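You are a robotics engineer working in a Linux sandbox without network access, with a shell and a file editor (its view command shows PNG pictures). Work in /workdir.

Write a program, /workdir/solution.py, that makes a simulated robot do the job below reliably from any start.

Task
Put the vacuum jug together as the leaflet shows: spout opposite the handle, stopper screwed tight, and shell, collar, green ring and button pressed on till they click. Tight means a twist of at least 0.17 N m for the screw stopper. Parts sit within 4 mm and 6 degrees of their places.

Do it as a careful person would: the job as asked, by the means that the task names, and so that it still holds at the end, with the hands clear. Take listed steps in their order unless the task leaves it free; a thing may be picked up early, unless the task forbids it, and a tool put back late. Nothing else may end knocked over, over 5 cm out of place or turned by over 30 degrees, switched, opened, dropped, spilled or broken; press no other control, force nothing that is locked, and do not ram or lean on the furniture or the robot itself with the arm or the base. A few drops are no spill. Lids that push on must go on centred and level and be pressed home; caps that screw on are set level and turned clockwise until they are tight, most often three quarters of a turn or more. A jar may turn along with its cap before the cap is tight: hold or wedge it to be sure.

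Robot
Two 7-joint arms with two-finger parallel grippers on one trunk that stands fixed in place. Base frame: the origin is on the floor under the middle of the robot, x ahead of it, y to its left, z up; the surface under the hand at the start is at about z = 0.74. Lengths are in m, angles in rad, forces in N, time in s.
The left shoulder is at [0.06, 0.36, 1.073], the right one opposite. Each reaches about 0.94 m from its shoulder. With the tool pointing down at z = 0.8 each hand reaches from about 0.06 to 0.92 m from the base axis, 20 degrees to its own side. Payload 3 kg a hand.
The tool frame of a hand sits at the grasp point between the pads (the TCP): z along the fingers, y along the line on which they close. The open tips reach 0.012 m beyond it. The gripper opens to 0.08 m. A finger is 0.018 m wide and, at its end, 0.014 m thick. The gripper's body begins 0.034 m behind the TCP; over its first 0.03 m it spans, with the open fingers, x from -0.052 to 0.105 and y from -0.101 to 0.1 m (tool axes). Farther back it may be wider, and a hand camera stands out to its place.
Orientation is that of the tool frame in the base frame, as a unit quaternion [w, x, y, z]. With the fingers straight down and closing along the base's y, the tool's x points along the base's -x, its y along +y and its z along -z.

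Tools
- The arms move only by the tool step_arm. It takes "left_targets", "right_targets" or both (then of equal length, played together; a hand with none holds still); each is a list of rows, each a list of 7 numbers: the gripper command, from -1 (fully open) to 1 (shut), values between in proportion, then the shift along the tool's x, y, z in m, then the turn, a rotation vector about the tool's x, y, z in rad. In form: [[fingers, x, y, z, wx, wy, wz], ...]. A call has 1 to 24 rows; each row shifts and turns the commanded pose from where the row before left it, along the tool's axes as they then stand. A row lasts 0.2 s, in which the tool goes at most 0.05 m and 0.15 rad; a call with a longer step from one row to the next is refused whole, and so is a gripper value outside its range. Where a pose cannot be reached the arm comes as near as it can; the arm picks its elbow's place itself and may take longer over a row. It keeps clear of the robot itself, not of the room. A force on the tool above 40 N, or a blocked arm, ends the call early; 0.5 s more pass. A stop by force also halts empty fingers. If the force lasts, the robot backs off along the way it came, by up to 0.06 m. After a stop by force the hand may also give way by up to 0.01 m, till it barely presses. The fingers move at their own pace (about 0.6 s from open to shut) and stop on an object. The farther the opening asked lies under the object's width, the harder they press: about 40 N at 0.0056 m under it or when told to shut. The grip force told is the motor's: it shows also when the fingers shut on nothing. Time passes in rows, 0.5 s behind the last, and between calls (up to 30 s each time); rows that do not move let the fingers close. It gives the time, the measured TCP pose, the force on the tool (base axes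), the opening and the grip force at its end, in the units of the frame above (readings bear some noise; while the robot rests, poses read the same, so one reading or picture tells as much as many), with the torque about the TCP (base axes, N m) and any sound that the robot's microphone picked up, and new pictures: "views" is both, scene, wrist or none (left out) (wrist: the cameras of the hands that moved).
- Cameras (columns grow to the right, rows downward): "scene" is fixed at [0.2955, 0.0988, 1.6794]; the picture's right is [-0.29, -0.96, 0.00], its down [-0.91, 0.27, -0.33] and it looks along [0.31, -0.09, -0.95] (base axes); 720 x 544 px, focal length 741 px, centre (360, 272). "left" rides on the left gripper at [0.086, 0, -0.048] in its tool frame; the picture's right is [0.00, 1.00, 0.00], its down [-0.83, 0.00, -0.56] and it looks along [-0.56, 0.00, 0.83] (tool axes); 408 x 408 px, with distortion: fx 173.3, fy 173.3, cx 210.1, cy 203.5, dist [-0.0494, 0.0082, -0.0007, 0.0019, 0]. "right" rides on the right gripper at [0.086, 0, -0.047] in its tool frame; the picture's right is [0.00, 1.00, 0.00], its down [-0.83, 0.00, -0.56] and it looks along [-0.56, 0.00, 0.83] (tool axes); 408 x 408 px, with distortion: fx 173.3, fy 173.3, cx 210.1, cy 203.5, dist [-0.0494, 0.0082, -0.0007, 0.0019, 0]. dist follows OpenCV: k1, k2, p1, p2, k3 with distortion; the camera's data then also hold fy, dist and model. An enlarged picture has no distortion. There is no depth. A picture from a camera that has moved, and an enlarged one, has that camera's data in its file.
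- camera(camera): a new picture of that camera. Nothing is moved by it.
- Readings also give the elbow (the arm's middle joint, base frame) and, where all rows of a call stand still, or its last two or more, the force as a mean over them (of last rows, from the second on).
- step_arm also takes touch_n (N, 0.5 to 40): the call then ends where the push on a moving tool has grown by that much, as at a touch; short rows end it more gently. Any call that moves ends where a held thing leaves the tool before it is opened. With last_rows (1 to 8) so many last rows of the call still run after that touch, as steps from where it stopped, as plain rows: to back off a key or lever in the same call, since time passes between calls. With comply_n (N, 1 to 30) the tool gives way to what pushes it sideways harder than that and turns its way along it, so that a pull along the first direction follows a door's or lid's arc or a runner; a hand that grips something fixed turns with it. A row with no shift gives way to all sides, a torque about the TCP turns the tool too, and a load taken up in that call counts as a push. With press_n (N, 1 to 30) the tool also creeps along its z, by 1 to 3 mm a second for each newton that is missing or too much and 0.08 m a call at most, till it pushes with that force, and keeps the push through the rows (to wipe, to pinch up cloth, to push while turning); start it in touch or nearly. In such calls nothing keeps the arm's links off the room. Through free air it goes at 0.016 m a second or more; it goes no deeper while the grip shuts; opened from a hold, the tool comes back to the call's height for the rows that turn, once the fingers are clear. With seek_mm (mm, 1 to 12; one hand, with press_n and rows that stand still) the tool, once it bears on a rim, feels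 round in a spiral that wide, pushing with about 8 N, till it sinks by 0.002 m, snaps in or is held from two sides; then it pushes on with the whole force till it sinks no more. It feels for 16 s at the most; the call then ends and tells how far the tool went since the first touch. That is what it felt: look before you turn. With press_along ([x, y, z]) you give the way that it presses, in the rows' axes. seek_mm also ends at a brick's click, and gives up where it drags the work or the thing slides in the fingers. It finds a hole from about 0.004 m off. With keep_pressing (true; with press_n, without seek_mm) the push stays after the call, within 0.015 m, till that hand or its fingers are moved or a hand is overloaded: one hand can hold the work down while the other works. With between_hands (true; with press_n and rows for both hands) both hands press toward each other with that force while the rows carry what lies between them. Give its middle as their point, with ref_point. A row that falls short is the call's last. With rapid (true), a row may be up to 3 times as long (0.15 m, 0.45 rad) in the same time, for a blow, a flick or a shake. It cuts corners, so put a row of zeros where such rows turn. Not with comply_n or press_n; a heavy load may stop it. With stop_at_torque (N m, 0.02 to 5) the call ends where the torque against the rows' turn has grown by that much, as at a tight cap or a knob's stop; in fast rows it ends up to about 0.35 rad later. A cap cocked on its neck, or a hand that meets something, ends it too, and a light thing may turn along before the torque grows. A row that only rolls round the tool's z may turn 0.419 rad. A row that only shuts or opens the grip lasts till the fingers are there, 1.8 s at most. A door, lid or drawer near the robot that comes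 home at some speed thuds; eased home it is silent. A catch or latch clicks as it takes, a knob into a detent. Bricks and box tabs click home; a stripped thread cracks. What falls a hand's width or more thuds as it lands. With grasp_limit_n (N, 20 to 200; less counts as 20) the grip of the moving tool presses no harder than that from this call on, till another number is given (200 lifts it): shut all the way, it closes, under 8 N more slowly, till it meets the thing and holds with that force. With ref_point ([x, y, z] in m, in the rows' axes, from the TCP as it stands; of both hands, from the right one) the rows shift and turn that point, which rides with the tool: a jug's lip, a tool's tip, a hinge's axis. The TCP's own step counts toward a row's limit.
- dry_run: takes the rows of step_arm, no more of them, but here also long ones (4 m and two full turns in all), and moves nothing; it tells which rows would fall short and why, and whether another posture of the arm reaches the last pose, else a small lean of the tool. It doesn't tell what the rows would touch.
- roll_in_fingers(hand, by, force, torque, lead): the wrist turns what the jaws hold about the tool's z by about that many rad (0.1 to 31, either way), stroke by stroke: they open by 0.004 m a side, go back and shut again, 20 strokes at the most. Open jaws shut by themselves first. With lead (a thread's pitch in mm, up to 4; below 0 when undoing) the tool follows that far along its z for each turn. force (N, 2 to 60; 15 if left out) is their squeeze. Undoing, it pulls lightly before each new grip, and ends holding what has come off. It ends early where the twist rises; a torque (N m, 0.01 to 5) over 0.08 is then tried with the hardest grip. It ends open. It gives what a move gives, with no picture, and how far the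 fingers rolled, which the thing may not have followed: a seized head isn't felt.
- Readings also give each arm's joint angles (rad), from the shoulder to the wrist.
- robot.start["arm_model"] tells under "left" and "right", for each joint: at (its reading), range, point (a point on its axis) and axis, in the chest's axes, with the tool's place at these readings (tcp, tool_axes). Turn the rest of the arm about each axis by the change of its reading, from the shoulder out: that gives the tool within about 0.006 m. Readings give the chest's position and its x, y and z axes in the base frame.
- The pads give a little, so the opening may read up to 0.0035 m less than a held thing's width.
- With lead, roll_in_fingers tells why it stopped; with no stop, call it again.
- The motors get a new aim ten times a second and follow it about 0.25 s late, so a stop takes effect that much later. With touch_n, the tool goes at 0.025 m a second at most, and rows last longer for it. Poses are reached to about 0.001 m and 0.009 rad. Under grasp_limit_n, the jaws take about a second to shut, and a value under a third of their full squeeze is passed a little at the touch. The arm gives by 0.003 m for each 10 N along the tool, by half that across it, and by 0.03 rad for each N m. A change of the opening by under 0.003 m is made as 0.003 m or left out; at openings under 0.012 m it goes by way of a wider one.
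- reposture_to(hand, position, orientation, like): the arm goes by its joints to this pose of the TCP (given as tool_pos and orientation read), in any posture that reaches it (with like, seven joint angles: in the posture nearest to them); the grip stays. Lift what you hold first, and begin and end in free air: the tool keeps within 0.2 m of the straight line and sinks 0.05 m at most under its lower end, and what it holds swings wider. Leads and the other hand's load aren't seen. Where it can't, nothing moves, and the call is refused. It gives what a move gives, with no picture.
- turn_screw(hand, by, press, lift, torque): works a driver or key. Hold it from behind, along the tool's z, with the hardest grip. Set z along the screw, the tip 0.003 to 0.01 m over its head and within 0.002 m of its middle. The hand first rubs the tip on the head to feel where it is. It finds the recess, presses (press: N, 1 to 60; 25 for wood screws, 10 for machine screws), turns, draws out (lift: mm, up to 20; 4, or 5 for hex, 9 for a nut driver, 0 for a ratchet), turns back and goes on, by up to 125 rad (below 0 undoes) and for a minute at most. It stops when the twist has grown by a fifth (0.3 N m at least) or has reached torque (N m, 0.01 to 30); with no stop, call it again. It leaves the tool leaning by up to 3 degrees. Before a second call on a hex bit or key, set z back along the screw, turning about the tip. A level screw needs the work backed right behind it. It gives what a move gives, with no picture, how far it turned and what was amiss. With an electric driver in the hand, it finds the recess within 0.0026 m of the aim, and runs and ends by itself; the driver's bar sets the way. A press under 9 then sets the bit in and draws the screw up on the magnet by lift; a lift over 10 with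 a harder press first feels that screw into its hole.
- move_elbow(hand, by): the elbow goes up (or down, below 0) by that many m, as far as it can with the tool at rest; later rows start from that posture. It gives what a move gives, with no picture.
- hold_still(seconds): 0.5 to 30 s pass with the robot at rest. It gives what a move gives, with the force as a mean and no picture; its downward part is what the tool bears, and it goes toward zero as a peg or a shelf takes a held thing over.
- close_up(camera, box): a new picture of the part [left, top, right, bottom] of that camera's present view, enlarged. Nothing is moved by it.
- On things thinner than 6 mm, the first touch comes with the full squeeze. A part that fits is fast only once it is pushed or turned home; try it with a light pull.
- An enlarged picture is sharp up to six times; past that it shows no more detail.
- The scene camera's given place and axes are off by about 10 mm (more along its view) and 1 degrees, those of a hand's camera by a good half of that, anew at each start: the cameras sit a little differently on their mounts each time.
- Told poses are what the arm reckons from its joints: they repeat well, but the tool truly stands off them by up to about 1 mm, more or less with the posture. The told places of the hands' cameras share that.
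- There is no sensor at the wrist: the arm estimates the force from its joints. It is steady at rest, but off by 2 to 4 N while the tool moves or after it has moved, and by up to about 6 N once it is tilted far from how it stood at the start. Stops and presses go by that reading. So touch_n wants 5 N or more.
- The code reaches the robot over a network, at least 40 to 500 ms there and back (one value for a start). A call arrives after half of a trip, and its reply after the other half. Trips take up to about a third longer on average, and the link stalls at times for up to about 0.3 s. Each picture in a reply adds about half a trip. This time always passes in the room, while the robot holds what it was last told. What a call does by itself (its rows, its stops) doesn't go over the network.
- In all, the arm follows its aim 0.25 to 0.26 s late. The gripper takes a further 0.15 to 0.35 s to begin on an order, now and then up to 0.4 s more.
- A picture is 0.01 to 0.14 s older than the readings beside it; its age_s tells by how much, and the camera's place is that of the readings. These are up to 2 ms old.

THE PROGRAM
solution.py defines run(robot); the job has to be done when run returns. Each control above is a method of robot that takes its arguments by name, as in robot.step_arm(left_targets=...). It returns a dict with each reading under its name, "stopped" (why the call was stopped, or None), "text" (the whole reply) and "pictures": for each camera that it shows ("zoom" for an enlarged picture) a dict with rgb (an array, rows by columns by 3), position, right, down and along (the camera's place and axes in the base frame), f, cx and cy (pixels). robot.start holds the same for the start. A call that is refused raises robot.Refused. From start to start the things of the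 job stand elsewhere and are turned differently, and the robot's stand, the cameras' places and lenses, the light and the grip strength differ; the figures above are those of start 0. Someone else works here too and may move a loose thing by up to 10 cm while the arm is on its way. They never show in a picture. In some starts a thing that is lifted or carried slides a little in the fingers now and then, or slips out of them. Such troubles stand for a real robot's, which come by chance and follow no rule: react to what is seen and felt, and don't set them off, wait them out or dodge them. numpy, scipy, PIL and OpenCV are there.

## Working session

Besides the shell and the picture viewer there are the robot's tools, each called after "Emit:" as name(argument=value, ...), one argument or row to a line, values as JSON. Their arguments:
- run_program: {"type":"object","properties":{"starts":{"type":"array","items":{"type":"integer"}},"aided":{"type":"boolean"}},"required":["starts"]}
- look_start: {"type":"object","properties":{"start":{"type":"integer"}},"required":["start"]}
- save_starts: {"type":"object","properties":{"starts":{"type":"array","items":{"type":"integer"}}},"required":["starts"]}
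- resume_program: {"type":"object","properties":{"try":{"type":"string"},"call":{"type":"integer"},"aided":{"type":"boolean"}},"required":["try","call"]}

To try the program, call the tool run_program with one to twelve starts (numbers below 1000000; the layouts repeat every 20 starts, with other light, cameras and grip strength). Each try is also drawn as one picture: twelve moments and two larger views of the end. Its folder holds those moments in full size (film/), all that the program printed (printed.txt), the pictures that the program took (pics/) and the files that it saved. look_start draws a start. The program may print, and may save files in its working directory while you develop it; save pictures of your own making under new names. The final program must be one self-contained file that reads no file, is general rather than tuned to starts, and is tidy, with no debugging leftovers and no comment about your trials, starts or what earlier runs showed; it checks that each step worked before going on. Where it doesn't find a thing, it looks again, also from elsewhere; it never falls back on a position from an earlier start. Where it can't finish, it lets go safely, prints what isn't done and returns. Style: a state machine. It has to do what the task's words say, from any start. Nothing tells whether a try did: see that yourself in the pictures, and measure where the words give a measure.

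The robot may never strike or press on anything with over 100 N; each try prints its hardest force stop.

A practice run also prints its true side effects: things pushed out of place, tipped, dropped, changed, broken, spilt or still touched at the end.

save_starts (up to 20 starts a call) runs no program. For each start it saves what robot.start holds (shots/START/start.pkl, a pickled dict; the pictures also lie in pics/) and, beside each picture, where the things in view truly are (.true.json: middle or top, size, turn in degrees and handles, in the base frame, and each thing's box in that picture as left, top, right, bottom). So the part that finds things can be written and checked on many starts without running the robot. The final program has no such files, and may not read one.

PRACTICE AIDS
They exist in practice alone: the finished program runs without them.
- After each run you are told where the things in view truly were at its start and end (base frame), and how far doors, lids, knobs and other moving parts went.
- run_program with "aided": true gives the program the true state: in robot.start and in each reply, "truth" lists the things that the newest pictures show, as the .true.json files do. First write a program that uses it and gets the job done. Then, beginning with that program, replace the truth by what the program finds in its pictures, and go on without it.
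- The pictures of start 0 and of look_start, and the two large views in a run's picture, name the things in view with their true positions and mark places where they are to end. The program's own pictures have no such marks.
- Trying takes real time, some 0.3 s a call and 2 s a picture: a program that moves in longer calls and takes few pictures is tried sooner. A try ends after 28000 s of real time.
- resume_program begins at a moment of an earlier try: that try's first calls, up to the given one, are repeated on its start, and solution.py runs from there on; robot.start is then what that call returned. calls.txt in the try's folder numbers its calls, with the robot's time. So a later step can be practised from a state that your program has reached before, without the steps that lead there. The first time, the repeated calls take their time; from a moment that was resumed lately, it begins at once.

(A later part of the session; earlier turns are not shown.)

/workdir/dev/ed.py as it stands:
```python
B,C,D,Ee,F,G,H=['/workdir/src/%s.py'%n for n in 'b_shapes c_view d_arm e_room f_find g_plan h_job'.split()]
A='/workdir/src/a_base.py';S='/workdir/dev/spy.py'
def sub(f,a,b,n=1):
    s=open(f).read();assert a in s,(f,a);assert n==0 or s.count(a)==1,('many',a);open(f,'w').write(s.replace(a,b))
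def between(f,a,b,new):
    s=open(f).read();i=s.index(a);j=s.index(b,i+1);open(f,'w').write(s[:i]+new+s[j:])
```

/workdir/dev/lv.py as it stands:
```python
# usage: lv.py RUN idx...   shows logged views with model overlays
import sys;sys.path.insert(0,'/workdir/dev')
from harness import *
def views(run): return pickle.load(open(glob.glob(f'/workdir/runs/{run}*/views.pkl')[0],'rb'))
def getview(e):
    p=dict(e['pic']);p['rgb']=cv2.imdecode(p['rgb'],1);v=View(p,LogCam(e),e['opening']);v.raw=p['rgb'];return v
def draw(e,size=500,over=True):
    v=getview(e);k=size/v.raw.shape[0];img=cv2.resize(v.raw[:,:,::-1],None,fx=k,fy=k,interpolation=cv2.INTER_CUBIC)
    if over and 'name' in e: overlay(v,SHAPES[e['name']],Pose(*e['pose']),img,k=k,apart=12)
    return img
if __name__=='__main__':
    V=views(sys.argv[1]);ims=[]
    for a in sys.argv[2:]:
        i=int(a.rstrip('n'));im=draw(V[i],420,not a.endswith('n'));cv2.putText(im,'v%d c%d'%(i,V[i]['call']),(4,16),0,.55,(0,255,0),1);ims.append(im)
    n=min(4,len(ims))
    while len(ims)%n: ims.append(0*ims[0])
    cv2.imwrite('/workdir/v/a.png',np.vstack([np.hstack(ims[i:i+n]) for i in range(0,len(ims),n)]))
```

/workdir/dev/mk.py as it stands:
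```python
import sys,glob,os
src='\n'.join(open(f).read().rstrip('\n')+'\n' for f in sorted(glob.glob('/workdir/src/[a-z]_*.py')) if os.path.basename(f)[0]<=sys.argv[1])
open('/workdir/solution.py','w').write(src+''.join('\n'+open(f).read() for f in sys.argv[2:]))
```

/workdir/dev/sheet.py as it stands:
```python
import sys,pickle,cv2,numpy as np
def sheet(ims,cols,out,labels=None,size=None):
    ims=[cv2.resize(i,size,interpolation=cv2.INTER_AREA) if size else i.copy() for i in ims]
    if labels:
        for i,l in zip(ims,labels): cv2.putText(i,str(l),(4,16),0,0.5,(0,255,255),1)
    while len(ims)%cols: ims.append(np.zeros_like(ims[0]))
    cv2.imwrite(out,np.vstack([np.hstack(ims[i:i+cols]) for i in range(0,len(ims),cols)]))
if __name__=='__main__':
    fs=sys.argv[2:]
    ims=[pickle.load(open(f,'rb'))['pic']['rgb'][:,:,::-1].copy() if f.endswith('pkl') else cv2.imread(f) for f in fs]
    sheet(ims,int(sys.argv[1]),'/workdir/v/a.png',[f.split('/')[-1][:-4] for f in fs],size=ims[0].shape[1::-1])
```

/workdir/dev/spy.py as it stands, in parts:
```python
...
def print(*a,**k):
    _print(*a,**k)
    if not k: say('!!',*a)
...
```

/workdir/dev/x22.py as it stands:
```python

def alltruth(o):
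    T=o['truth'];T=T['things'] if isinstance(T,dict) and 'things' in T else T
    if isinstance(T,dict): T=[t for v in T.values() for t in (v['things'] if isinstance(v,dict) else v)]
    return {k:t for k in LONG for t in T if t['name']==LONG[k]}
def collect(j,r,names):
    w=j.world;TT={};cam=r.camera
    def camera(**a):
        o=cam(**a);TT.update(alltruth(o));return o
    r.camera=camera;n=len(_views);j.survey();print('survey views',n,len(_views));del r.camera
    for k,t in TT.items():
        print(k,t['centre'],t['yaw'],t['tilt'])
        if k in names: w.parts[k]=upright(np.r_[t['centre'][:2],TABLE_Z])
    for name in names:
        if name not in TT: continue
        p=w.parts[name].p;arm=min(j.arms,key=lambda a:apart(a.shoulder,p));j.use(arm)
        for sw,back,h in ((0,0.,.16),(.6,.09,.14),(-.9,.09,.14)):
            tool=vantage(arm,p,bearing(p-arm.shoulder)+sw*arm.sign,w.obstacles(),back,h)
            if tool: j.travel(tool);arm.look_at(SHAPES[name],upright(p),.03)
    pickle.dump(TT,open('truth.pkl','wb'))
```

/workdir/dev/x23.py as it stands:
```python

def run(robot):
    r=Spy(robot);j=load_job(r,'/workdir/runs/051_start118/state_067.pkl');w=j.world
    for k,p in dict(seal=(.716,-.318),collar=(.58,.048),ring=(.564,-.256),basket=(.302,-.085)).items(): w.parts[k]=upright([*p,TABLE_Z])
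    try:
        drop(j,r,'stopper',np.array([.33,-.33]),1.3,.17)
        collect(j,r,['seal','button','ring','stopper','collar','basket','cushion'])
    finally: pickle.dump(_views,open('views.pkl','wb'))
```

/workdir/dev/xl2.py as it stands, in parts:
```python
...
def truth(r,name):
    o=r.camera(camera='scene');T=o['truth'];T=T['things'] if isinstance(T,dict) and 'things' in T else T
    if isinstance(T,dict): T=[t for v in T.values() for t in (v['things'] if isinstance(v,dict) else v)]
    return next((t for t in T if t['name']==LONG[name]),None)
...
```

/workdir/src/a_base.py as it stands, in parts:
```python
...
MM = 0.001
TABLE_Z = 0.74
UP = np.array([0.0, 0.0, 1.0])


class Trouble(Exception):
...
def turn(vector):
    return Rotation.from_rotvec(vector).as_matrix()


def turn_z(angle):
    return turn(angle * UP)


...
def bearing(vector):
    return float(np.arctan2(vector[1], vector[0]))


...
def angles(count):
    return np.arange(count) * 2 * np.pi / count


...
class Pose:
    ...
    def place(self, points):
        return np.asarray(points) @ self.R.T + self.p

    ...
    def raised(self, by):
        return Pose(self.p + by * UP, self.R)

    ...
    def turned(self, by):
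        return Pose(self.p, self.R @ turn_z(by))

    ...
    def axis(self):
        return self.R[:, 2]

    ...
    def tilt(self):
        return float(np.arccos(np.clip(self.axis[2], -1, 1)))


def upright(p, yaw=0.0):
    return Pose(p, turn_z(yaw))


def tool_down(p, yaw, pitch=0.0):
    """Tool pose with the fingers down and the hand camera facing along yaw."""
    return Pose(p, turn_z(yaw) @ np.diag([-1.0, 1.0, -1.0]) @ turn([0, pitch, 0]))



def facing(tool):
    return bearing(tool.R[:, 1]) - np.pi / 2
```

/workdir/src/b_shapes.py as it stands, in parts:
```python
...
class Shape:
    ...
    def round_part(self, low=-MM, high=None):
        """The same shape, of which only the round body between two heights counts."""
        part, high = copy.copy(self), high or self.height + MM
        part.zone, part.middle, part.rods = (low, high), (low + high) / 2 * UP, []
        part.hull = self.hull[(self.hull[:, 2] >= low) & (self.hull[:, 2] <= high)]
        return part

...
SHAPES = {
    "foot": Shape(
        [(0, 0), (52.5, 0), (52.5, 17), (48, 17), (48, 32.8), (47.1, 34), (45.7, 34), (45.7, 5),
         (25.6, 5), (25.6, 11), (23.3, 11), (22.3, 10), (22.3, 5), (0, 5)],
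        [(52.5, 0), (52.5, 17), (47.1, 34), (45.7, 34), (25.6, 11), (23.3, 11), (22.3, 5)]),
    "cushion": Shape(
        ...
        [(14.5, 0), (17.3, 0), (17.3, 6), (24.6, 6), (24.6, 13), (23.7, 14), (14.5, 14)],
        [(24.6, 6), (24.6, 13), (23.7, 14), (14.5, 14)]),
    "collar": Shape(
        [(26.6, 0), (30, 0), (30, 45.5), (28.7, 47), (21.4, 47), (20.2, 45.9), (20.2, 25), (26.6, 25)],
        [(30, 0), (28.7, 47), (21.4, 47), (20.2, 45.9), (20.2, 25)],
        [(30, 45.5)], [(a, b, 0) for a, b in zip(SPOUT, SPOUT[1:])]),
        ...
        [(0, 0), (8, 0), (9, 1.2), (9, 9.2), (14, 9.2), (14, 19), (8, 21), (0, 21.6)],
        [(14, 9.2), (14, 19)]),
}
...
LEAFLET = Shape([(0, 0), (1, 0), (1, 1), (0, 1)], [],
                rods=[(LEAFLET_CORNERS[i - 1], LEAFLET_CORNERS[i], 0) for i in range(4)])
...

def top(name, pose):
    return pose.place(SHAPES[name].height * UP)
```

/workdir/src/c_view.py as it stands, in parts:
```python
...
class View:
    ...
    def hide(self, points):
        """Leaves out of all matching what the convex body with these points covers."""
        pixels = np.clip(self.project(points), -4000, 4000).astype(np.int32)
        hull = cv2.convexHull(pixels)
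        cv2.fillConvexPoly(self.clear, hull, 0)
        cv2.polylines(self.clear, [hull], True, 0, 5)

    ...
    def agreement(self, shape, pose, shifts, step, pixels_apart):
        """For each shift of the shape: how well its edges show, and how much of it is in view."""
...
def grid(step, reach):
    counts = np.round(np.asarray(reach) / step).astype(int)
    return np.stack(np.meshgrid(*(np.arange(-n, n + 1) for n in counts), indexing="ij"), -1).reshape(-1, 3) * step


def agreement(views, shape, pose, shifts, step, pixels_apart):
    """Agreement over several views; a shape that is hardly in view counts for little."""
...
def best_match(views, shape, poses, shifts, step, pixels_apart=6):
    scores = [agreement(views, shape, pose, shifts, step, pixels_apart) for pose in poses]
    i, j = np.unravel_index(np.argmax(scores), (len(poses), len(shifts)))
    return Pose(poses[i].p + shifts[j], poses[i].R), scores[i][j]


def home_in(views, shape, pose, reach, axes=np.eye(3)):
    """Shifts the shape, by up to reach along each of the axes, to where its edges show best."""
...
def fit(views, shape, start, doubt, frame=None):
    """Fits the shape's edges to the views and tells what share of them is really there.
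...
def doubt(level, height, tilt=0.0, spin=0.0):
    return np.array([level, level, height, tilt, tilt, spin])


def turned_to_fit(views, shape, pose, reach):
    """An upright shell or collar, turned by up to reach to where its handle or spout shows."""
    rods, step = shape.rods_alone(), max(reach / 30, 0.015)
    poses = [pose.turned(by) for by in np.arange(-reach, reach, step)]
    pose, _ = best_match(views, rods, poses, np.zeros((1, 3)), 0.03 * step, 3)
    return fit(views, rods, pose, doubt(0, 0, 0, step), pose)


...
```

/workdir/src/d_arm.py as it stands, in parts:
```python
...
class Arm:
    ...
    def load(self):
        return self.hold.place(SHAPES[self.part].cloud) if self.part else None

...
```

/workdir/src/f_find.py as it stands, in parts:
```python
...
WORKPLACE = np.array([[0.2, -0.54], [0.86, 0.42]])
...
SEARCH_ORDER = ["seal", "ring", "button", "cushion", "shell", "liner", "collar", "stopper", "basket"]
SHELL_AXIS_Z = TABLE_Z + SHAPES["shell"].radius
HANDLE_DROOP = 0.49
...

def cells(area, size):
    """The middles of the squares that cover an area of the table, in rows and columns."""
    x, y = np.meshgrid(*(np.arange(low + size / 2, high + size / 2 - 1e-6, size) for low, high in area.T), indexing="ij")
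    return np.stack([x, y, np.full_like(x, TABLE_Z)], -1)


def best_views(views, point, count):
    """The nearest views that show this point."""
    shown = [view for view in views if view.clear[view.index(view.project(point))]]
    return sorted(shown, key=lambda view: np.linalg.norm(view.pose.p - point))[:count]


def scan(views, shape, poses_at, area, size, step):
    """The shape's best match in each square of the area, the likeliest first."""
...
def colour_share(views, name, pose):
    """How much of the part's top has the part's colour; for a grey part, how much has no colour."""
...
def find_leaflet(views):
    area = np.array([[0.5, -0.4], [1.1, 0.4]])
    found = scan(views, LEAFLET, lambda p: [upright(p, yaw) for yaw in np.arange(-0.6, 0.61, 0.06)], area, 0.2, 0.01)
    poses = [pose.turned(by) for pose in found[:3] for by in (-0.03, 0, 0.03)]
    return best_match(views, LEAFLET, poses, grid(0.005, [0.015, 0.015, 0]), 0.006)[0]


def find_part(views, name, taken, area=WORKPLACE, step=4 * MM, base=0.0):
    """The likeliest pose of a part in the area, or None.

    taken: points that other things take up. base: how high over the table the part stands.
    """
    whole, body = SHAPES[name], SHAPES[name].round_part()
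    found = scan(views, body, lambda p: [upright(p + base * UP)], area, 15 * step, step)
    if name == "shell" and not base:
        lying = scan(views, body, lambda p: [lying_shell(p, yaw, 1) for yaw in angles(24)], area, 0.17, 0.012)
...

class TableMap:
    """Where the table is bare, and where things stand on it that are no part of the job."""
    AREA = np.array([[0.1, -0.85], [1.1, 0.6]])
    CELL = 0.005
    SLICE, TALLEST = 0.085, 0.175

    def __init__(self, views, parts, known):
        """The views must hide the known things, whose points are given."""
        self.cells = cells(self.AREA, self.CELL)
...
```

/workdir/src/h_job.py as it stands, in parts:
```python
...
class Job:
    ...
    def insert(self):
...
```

Emit:
resume_program(
  try="056_start118",
  call=174,
  aided=true,
)

```text
start 118: the program crashed; ended at 335 s after 3 calls; force stops 0; side effects: none; picture: runs/057_start118/film.png
truly, at the start (base frame, m): jug foot middle [0.46, -0.024, 0.757], turned 168.0 degrees; liner cushion middle [0.428, -0.173, 0.748], turned 87.0 degrees; mirrored flask liner middle [0.499, 0.178, 0.822], turned -17.0 degrees; neck seal middle [0.555, -0.284, 0.747], turned 174.0 degrees; tea leaf basket middle [0.361, -0.205, 0.781], turned 11.0 degrees; steel jug shell middle [0.355, 0.203, 0.781], turned 174.0 degrees; spout collar middle [0.535, -0.162, 0.763], turned 125.0 degrees; screw stopper middle [0.299, 0.056, 0.762], turned 26.0 degrees; marker ring middle [0.331, -0.285, 0.745], turned -70.0 degrees; pouring button middle [0.252, -0.238, 0.751], turned -41.0 degrees; oval serving board middle [0.568, -0.56, 0.832], turned -90.0 degrees; oval serving board middle [0.626, -0.56, 0.832], turned -90.0 degrees; oval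 serving board middle [0.684, -0.56, 0.832], turned -90.0 degrees; board holder middle [0.654, -0.56, 0.777], turned -90.0 degrees; oval serving board middle [0.742, -0.56, 0.832], turned -90.0 degrees
truly, at the end (base frame, m): jug foot middle [0.46, -0.024, 0.757], turned 168.0 degrees; liner cushion middle [0.428, -0.173, 0.748], turned 87.0 degrees; mirrored flask liner middle [0.499, 0.178, 0.822], turned -17.0 degrees; neck seal middle [0.683, -0.019, 0.747], turned -171.0 degrees; tea leaf basket middle [0.301, -0.092, 0.758], turned 12.0 degrees; steel jug shell middle [0.355, 0.203, 0.781], turned 174.0 degrees; spout collar middle [0.573, 0.034, 0.763], turned 91.0 degrees; screw stopper middle [0.299, 0.056, 0.762], turned 26.0 degrees; marker ring middle [0.564, -0.253, 0.745], turned 110.0 degrees; pouring button middle [0.62, -0.149, 0.753], turned -157.0 degrees; oval serving board middle [0.569, -0.561, 0.832], turned -90.0 degrees; oval serving board middle [0.626, -0.56, 0.832], turned -90.0 degrees
Traceback (most recent call last):
  File "solution.py", line 1981, in run
    drop(j,r,'stopper',np.array([.33,-.33]),1.3,.17)
    ~~~~^^^^^^^^^^^^^^^^^^^^^^^^^^^^^^^^^^^^^^^^^^^^
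  File "solution.py", line 1948, in drop
    j.approach();j.pick();arm=j.arm
    ~~~~~~~~~~^^
  File "solution.py", line 1873, in g
    del _q[:];b=before and before(s,*a,**k);r=f(s,*a,**k)
                           ~~~~~~^^^^^^^^^^
  File "solution.py", line 1906, in f
    say('%s c%d t%.0f'%(name,s.robot.n,s.robot.t),*([m.name,m.arm.side,'fits' if m.kind==FIT else m.kind+str(m.target.p[:2]),'gap %d'%(m.gap*1e3),'lean %.2f'%np.arccos(min(1,-m.hold.axis[2]))] if name in('approach','aim','set_aside') else []))
                                                     ^^^^^^
AttributeError: 'NoneType' object has no attribute 'name'
```

```bash
cd /workdir; sed -i "/drop(j,r,'stopper'/d; s/seal=(.716,-.318)/seal=(.683,-.019)/" dev/x23.py; python3 dev/mk.py h dev/spy.py dev/load.py dev/xl2.py dev/x22.py dev/x23.py
```

```text
(no output)
```

Emit:
resume_program(
  try="056_start118",
  call=174,
  aided=true,
)

```text
start 118: the program ran to its end; ended at 453 s after 71 calls; force stops 0; side effects: none; picture: runs/058_start118/film.png
truly, at the start (base frame, m): jug foot middle [0.46, -0.024, 0.757], turned 168.0 degrees; liner cushion middle [0.428, -0.173, 0.748], turned 87.0 degrees; mirrored flask liner middle [0.499, 0.178, 0.822], turned -17.0 degrees; neck seal middle [0.555, -0.284, 0.747], turned 174.0 degrees; tea leaf basket middle [0.361, -0.205, 0.781], turned 11.0 degrees; steel jug shell middle [0.355, 0.203, 0.781], turned 174.0 degrees; spout collar middle [0.535, -0.162, 0.763], turned 125.0 degrees; screw stopper middle [0.299, 0.056, 0.762], turned 26.0 degrees; marker ring middle [0.331, -0.285, 0.745], turned -70.0 degrees; pouring button middle [0.252, -0.238, 0.751], turned -41.0 degrees; oval serving board middle [0.568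, -0.56, 0.832], turned -90.0 degrees; oval serving board middle [0.626, -0.56, 0.832], turned -90.0 degrees; oval serving board middle [0.684, -0.56, 0.832], turned -90.0 degrees; board holder middle [0.654, -0.56, 0.777], turned -90.0 degrees; oval serving board middle [0.742, -0.56, 0.832], turned -90.0 degrees
truly, at the end (base frame, m): jug foot middle [0.46, -0.024, 0.757], turned 168.0 degrees; liner cushion middle [0.428, -0.173, 0.748], turned 87.0 degrees; mirrored flask liner middle [0.499, 0.178, 0.822], turned -17.0 degrees; neck seal middle [0.683, -0.019, 0.747], turned -171.0 degrees; tea leaf basket middle [0.301, -0.092, 0.758], turned 12.0 degrees; steel jug shell middle [0.355, 0.203, 0.781], turned 174.0 degrees; spout collar middle [0.573, 0.034, 0.763], turned 91.0 degrees; screw stopper middle [0.299, 0.056, 0.762], turned 26.0 degrees; marker ring middle [0.564, -0.253, 0.745], turned 110.0 degrees; pouring button middle [0.62, -0.149, 0.753], turned -157.0 degrees; jug leaflet middle [0.821, -0.071, 0.873], turned -82.0 degrees; oval serving board middle [0.569, -0.561, 0.832], turned -90.0 degrees; oval serving board middle [0.626, -0.56, 0.832], turned -90.0 degrees
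survey views 0 8
foot [0.46, -0.024, 0.757] 168.0 0
cushion [0.428, -0.173, 0.748] 87.0 0
liner [0.499, 0.178, 0.822] -17.0 0
seal [0.683, -0.019, 0.747] -171.0 0
basket [0.301, -0.092, 0.758] 12.0 83
shell [0.355, 0.203, 0.781] 174.0 90
collar [0.573, 0.034, 0.763] 91.0 179
stopper [0.299, 0.056, 0.762] 26.0 0
ring [0.564, -0.253, 0.745] 110.0 180
button [0.62, -0.149, 0.753] -157.0 57
```

```bash
cd /workdir/dev; python3 - <<'E'
from lv import *
V=views('058_start118');print([(i,e.get('name')) for i,e in enumerate(V)])
ims=[draw(e,300,False) for e in V[8:]]
while len(ims)%6: ims.append(0*ims[0])
cv2.imwrite('/workdir/v/a.png',np.vstack([np.hstack(ims[i:i+6]) for i in range(0,len(ims),6)]))
E
```

```text
[(0, None), (1, None), (2, None), (3, None), (4, None), (5, None), (6, None), (7, None), (8, 'seal'), (9, 'seal'), (10, 'button'), (11, 'button'), (12, 'button'), (13, 'ring'), (14, 'ring'), (15, 'ring'), (16, 'stopper'), (17, 'stopper'), (18, 'stopper'), (19, 'collar'), (20, 'collar'), (21, 'collar'), (22, 'basket'), (23, 'basket'), (24, 'basket'), (25, 'cushion'), (26, 'cushion'), (27, 'cushion')]
```

View /workdir/v/a.png

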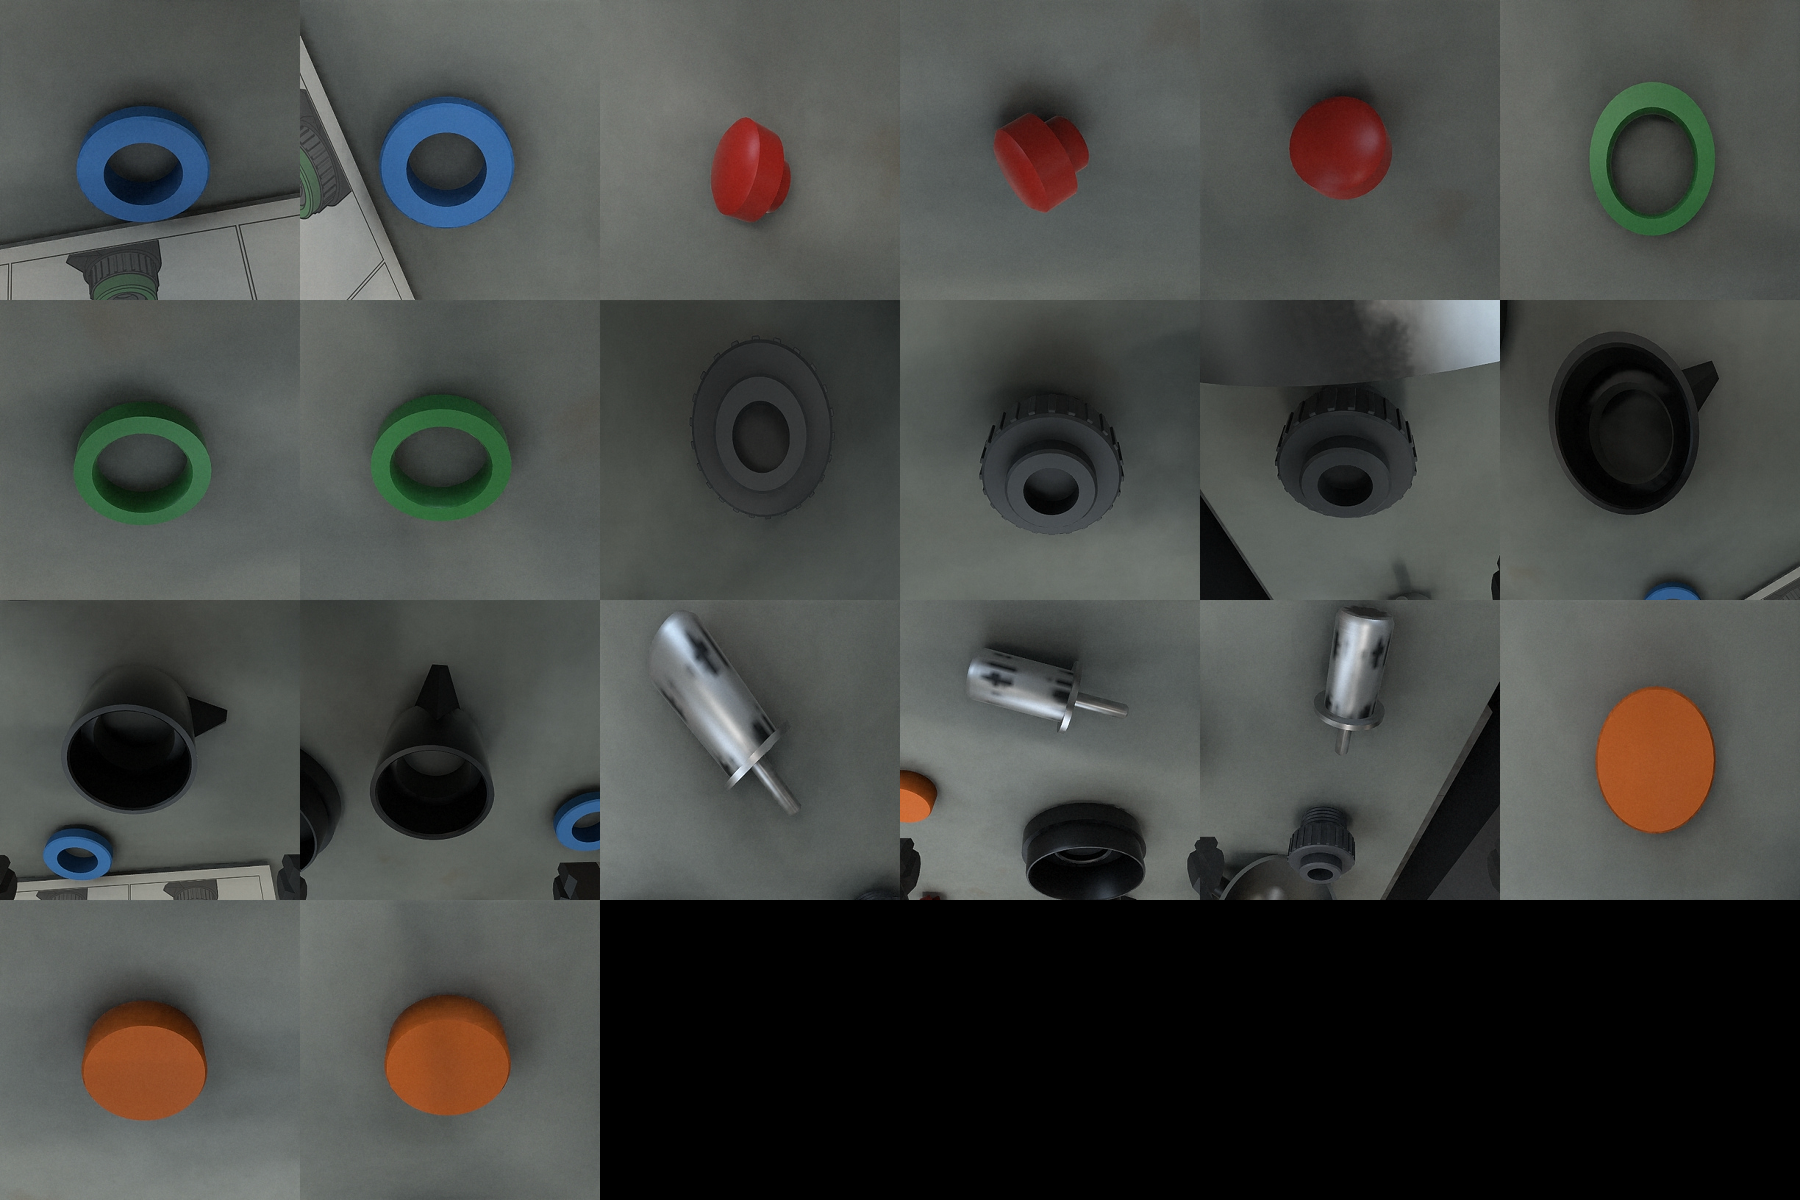

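```bash
cd /workdir; rm -rf src_old; cp -r src src_old; cat > /tmp/e.py <<'E'
import sys;sys.path.insert(0,'/workdir/dev')
from ed import *
sub(A,'''        return float(np.arccos(np.clip(self.axis[2], -1, 1)))
''','''        return float(np.arccos(np.clip(self.axis[2], -1, 1)))

    @property
    def stance(self):
        return STANDING if self.tilt < 0.6 else LYING if self.tilt < 2.6 else UPSIDE_DOWN
''')
sub(A,'''UP = np.array([0.0, 0.0, 1.0])
''','''UP = np.array([0.0, 0.0, 1.0])
STANDING, LYING, UPSIDE_DOWN = "standing", "lying", "upside down"
''')
sub(A,"turn([0, pitch, 0]))\n\n\n\n","turn([0, pitch, 0]))\n\n\n")
sub(B,"[(24.6, 6), (24.6, 13), (23.7, 14), (14.5, 14)]),","[(14.5, 0), (17.3, 0), (24.6, 6), (24.6, 13), (23.7, 14), (14.5, 14)]),")
sub(B,"[(30, 0), (28.7, 47),","[(26.6, 0), (30, 0), (28.7, 47),")
sub(B,"[(14, 9.2), (14, 19)]),","[(9, 1.2), (14, 9.2), (14, 19)]),")
sub(B,'''def top(name, pose):
    return pose.place(SHAPES[name].height * UP)
''','''def top(name, pose):
    return pose.place(SHAPES[name].height * UP)


def gap_under(name, pose):
    return pose.place(SHAPES[name].hull)[:, 2].min() - TABLE_Z


def on_table(name, pose):
    return pose.raised(-gap_under(name, pose))
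''')
between(F,"SHELL_AXIS_Z =","def cells(",'''HANDLE_ROLL = 2.06

# How a part may lie: the tilts of its axis, each with how far from its base the pads then take it.
TIPPED = {
    "liner": {1.571: 0.154},
    "shell": {1.571: 0.16},
    "seal": {np.pi: 0.0055},
    "collar": {1.571: 0.026, np.pi: 0.016},
    "basket": {1.459: 0.068},
    "stopper": {1.571: 0.027, 1.232: 0.027, np.pi: 0.025},
    "ring": {np.pi: 0.0025},
    "button": {1.0: 0.014, 1.571: 0.014, np.pi: 0.013},
}


def resting(name, middle, yaw, tilt):
    """A part on the table with its axis tilted toward yaw."""
    R = turn_z(yaw) @ turn([0, tilt, 0])
    return on_table(name, Pose(middle - R @ SHAPES[name].middle, R))


''')
between(F,"def find_part(","class TableMap:",'''def find_part(views, name, taken, area=WORKPLACE, step=4 * MM, base=0.0, may_lie=False):
    """The likeliest pose of a part in the area, or None.

    taken: points that other things take up. base: how high over the table the part stands.
    """
    whole, body = SHAPES[name], SHAPES[name].round_part()
    searches = [scan(views, body, lambda p: [upright(p + base * UP)], area, 15 * step, step)]
    for tilt in [tilt for tilt in TIPPED.get(name, ()) if may_lie and tilt < 3][:1]:
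        coarse = max(body.span / 8, 5 * MM)
        searches.append(scan(views, body, lambda p: [resting(name, p, yaw, tilt) for yaw in angles(24)], area, 0.17, coarse))
    rated = []
    for found in searches:
        enough = len(rated) + 12
        for pose in found:
            middle, lies = pose.place(body.middle), pose.stance == LYING
            near = best_views(views, middle, 5)
            if len(rated) == enough:
                break
            if not near or np.hypot(*(taken - middle).T[:2]).min() < 0.8 * body.radius or colour_share(near, name, pose) < 0.3:
                continue
            shape = whole if lies and name == "shell" else body
            if lies:
                poses = [resting(name, middle, bearing(pose.axis) + by, pose.tilt).turned(roll)
                         for by in np.arange(-0.15, 0.16, 0.05) for roll in (HANDLE_ROLL, -HANDLE_ROLL)]
                pose, _ = best_match(near, shape, poses, grid(0.003, [0.012, 0.012, 0]), 0.003)
            pose, quality = fit(near, shape, pose, doubt(step, 0, 0, 0.03 * lies), Pose(middle))
            shown = agreement(near, body, pose, np.zeros((1, 3)), 0.7 * step, 3)[0]
            rated.append(((quality + shown) / 2 * min(1, len(near) / 2), pose))
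    score, pose = max(rated, key=lambda match: match[0], default=(0, None))
    if score < 0.3:
        return None
    if whole.rods and pose.stance == STANDING:
        pose, _ = turned_to_fit(best_views(views, pose.place(body.middle), 5), whole, pose, np.pi)
    return pose


def find_stance(views, name, middle):
    """How a part stands or lies near this point, by enlarged views; and how well that fits them."""
    body, rated = SHAPES[name].round_part(), []
    for tilt in (0.0, *TIPPED[name]):
        lies = 0 < tilt < 3
        at, yaw = middle, 0.0
        for step, reach, turns in ((2.5 * MM, 0.018, angles(36)), (MM, 0.003, np.arange(-0.12, 0.13, 0.03))):
            poses = [resting(name, at, yaw + by, tilt) for by in (turns if lies else [0.0])]
            pose, _ = best_match(views, body, poses, grid(step, [reach, reach, 0]), step, 10)
            at, yaw = pose.place(body.middle), bearing(pose.axis)
        pose, _ = fit(views, body, pose, doubt(MM, 0, 0, 0.03 * lies), Pose(at))
        qualities = [fit([view], body, home_in([view], body, pose, [2 * MM, 2 * MM, 0]),
                         doubt(0.5 * MM, 0.5 * MM, 0.01, 0.01), Pose(at))[1] for view in views]
        rated.append((pose, np.mean(qualities)))
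    pose, quality = max(rated, key=lambda match: match[1])
    return turned_to_fit(views, SHAPES[name], pose, np.pi)[0] if SHAPES[name].rods else pose, quality


''')
E
python3 /tmp/e.py; cd dev; cat > x24.py <<'E'
from lv import *
import sys
run=sys.argv[1];V=views(run);T=pickle.load(open(glob.glob(f'/workdir/runs/{run}*/truth.pkl')[0],'rb'))
_max=max;log=[]
def max(*a,**k):
    if len(a)==1 and isinstance(a[0],list) and a[0] and isinstance(a[0][0],tuple) and isinstance(a[0][0][0],Pose): log[:]=[(round(p.tilt,2),round(q,2)) for p,q in a[0]]
    return _max(*a,**k)
import harness;harness.max=max
S=[getview(e) for e in V if 'name' not in e][-8:]
leaf=find_leaflet(S);known=[leaf.place(LEAFLET.cloud)]
for v in S: v.hide(leaf.place(LEAFLET.hull))
for name in ['foot']+SEARCH_ORDER:
    t=time.time();p=find_part(S,name,np.vstack(known),may_lie=True,step=.008 if name=='foot' else .004)
    if p is None: print(name,None);continue
    m=p.place(SHAPES[name].middle);print(name,(m-T[name]['centre'])*1e3//1,'tilt %.2f'%p.tilt,T[name]['tilt'],'%.0fs'%(time.time()-t),end=' ')
    known.append(p.place(SHAPES[name].cloud))
    for v in S: v.hide(p.place(SHAPES[name].hull))
    C=[getview(e) for e in V if e.get('name')==name and not e['held']][-3:]
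    if C and name in TIPPED:
        t=time.time();p,q=find_stance(C,name,m);print('| close',(p.place(SHAPES[name].middle)-T[name]['centre'])*1e3//1,log,'yaw %.0f'%np.degrees(p.yaw),T[name]['yaw'],'%.0fs'%(time.time()-t),end='')
    print()
E
timeout 550 python3 x24.py 058_start118
```

```text
foot [-2. -2. -1.] tilt 0.00 0 2s 
seal [-2. -2. -1.] tilt 0.00 0 1s | close [ 0. -2.  0.] [(0.0, np.float64(0.91)), (3.14, np.float64(0.41))] yaw 0 -171.0 0s
ring [-2. -2.  0.] tilt 0.00 180 1s | close [-1. -2.  0.] [(0.0, np.float64(0.58)), (3.14, np.float64(0.77))] yaw -180 110.0 1s
button [-3. -5. -3.] tilt 0.00 57 5s | close [ 0. -2. -1.] [(0.0, np.float64(0.34)), (1.0, np.float64(0.81)), (1.57, np.float64(0.43)), (3.14, np.float64(0.33))] yaw -89 -157.0 1s
cushion [-2. -3. -1.] tilt 0.00 0 1s 
shell [-23.   2.  11.] tilt 1.57 90 13s 
liner [-2. -1. -1.] tilt 0.00 0 9s 
collar [ -4. -12.   0.] tilt 0.00 179 11s | close [ -2. -10.   0.] [(0.0, np.float64(0.54)), (1.57, np.float64(0.3)), (3.14, np.float64(0.75))] yaw 91 91.0 1s
stopper [-1. -1. -1.] tilt 0.00 0 11s | close [-1.  1.  0.] [(0.0, np.float64(0.85)), (1.57, np.float64(0.28)), (1.23, np.float64(0.28)), (3.14, np.float64(0.31))] yaw -0 26.0 2s
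basket [-2. -3.  0.] tilt 1.46 83 8s | close [ 0. -2.  0.] [(0.0, np.float64(0.28)), (1.46, np.float64(0.77))] yaw 91 12.0 1s
```

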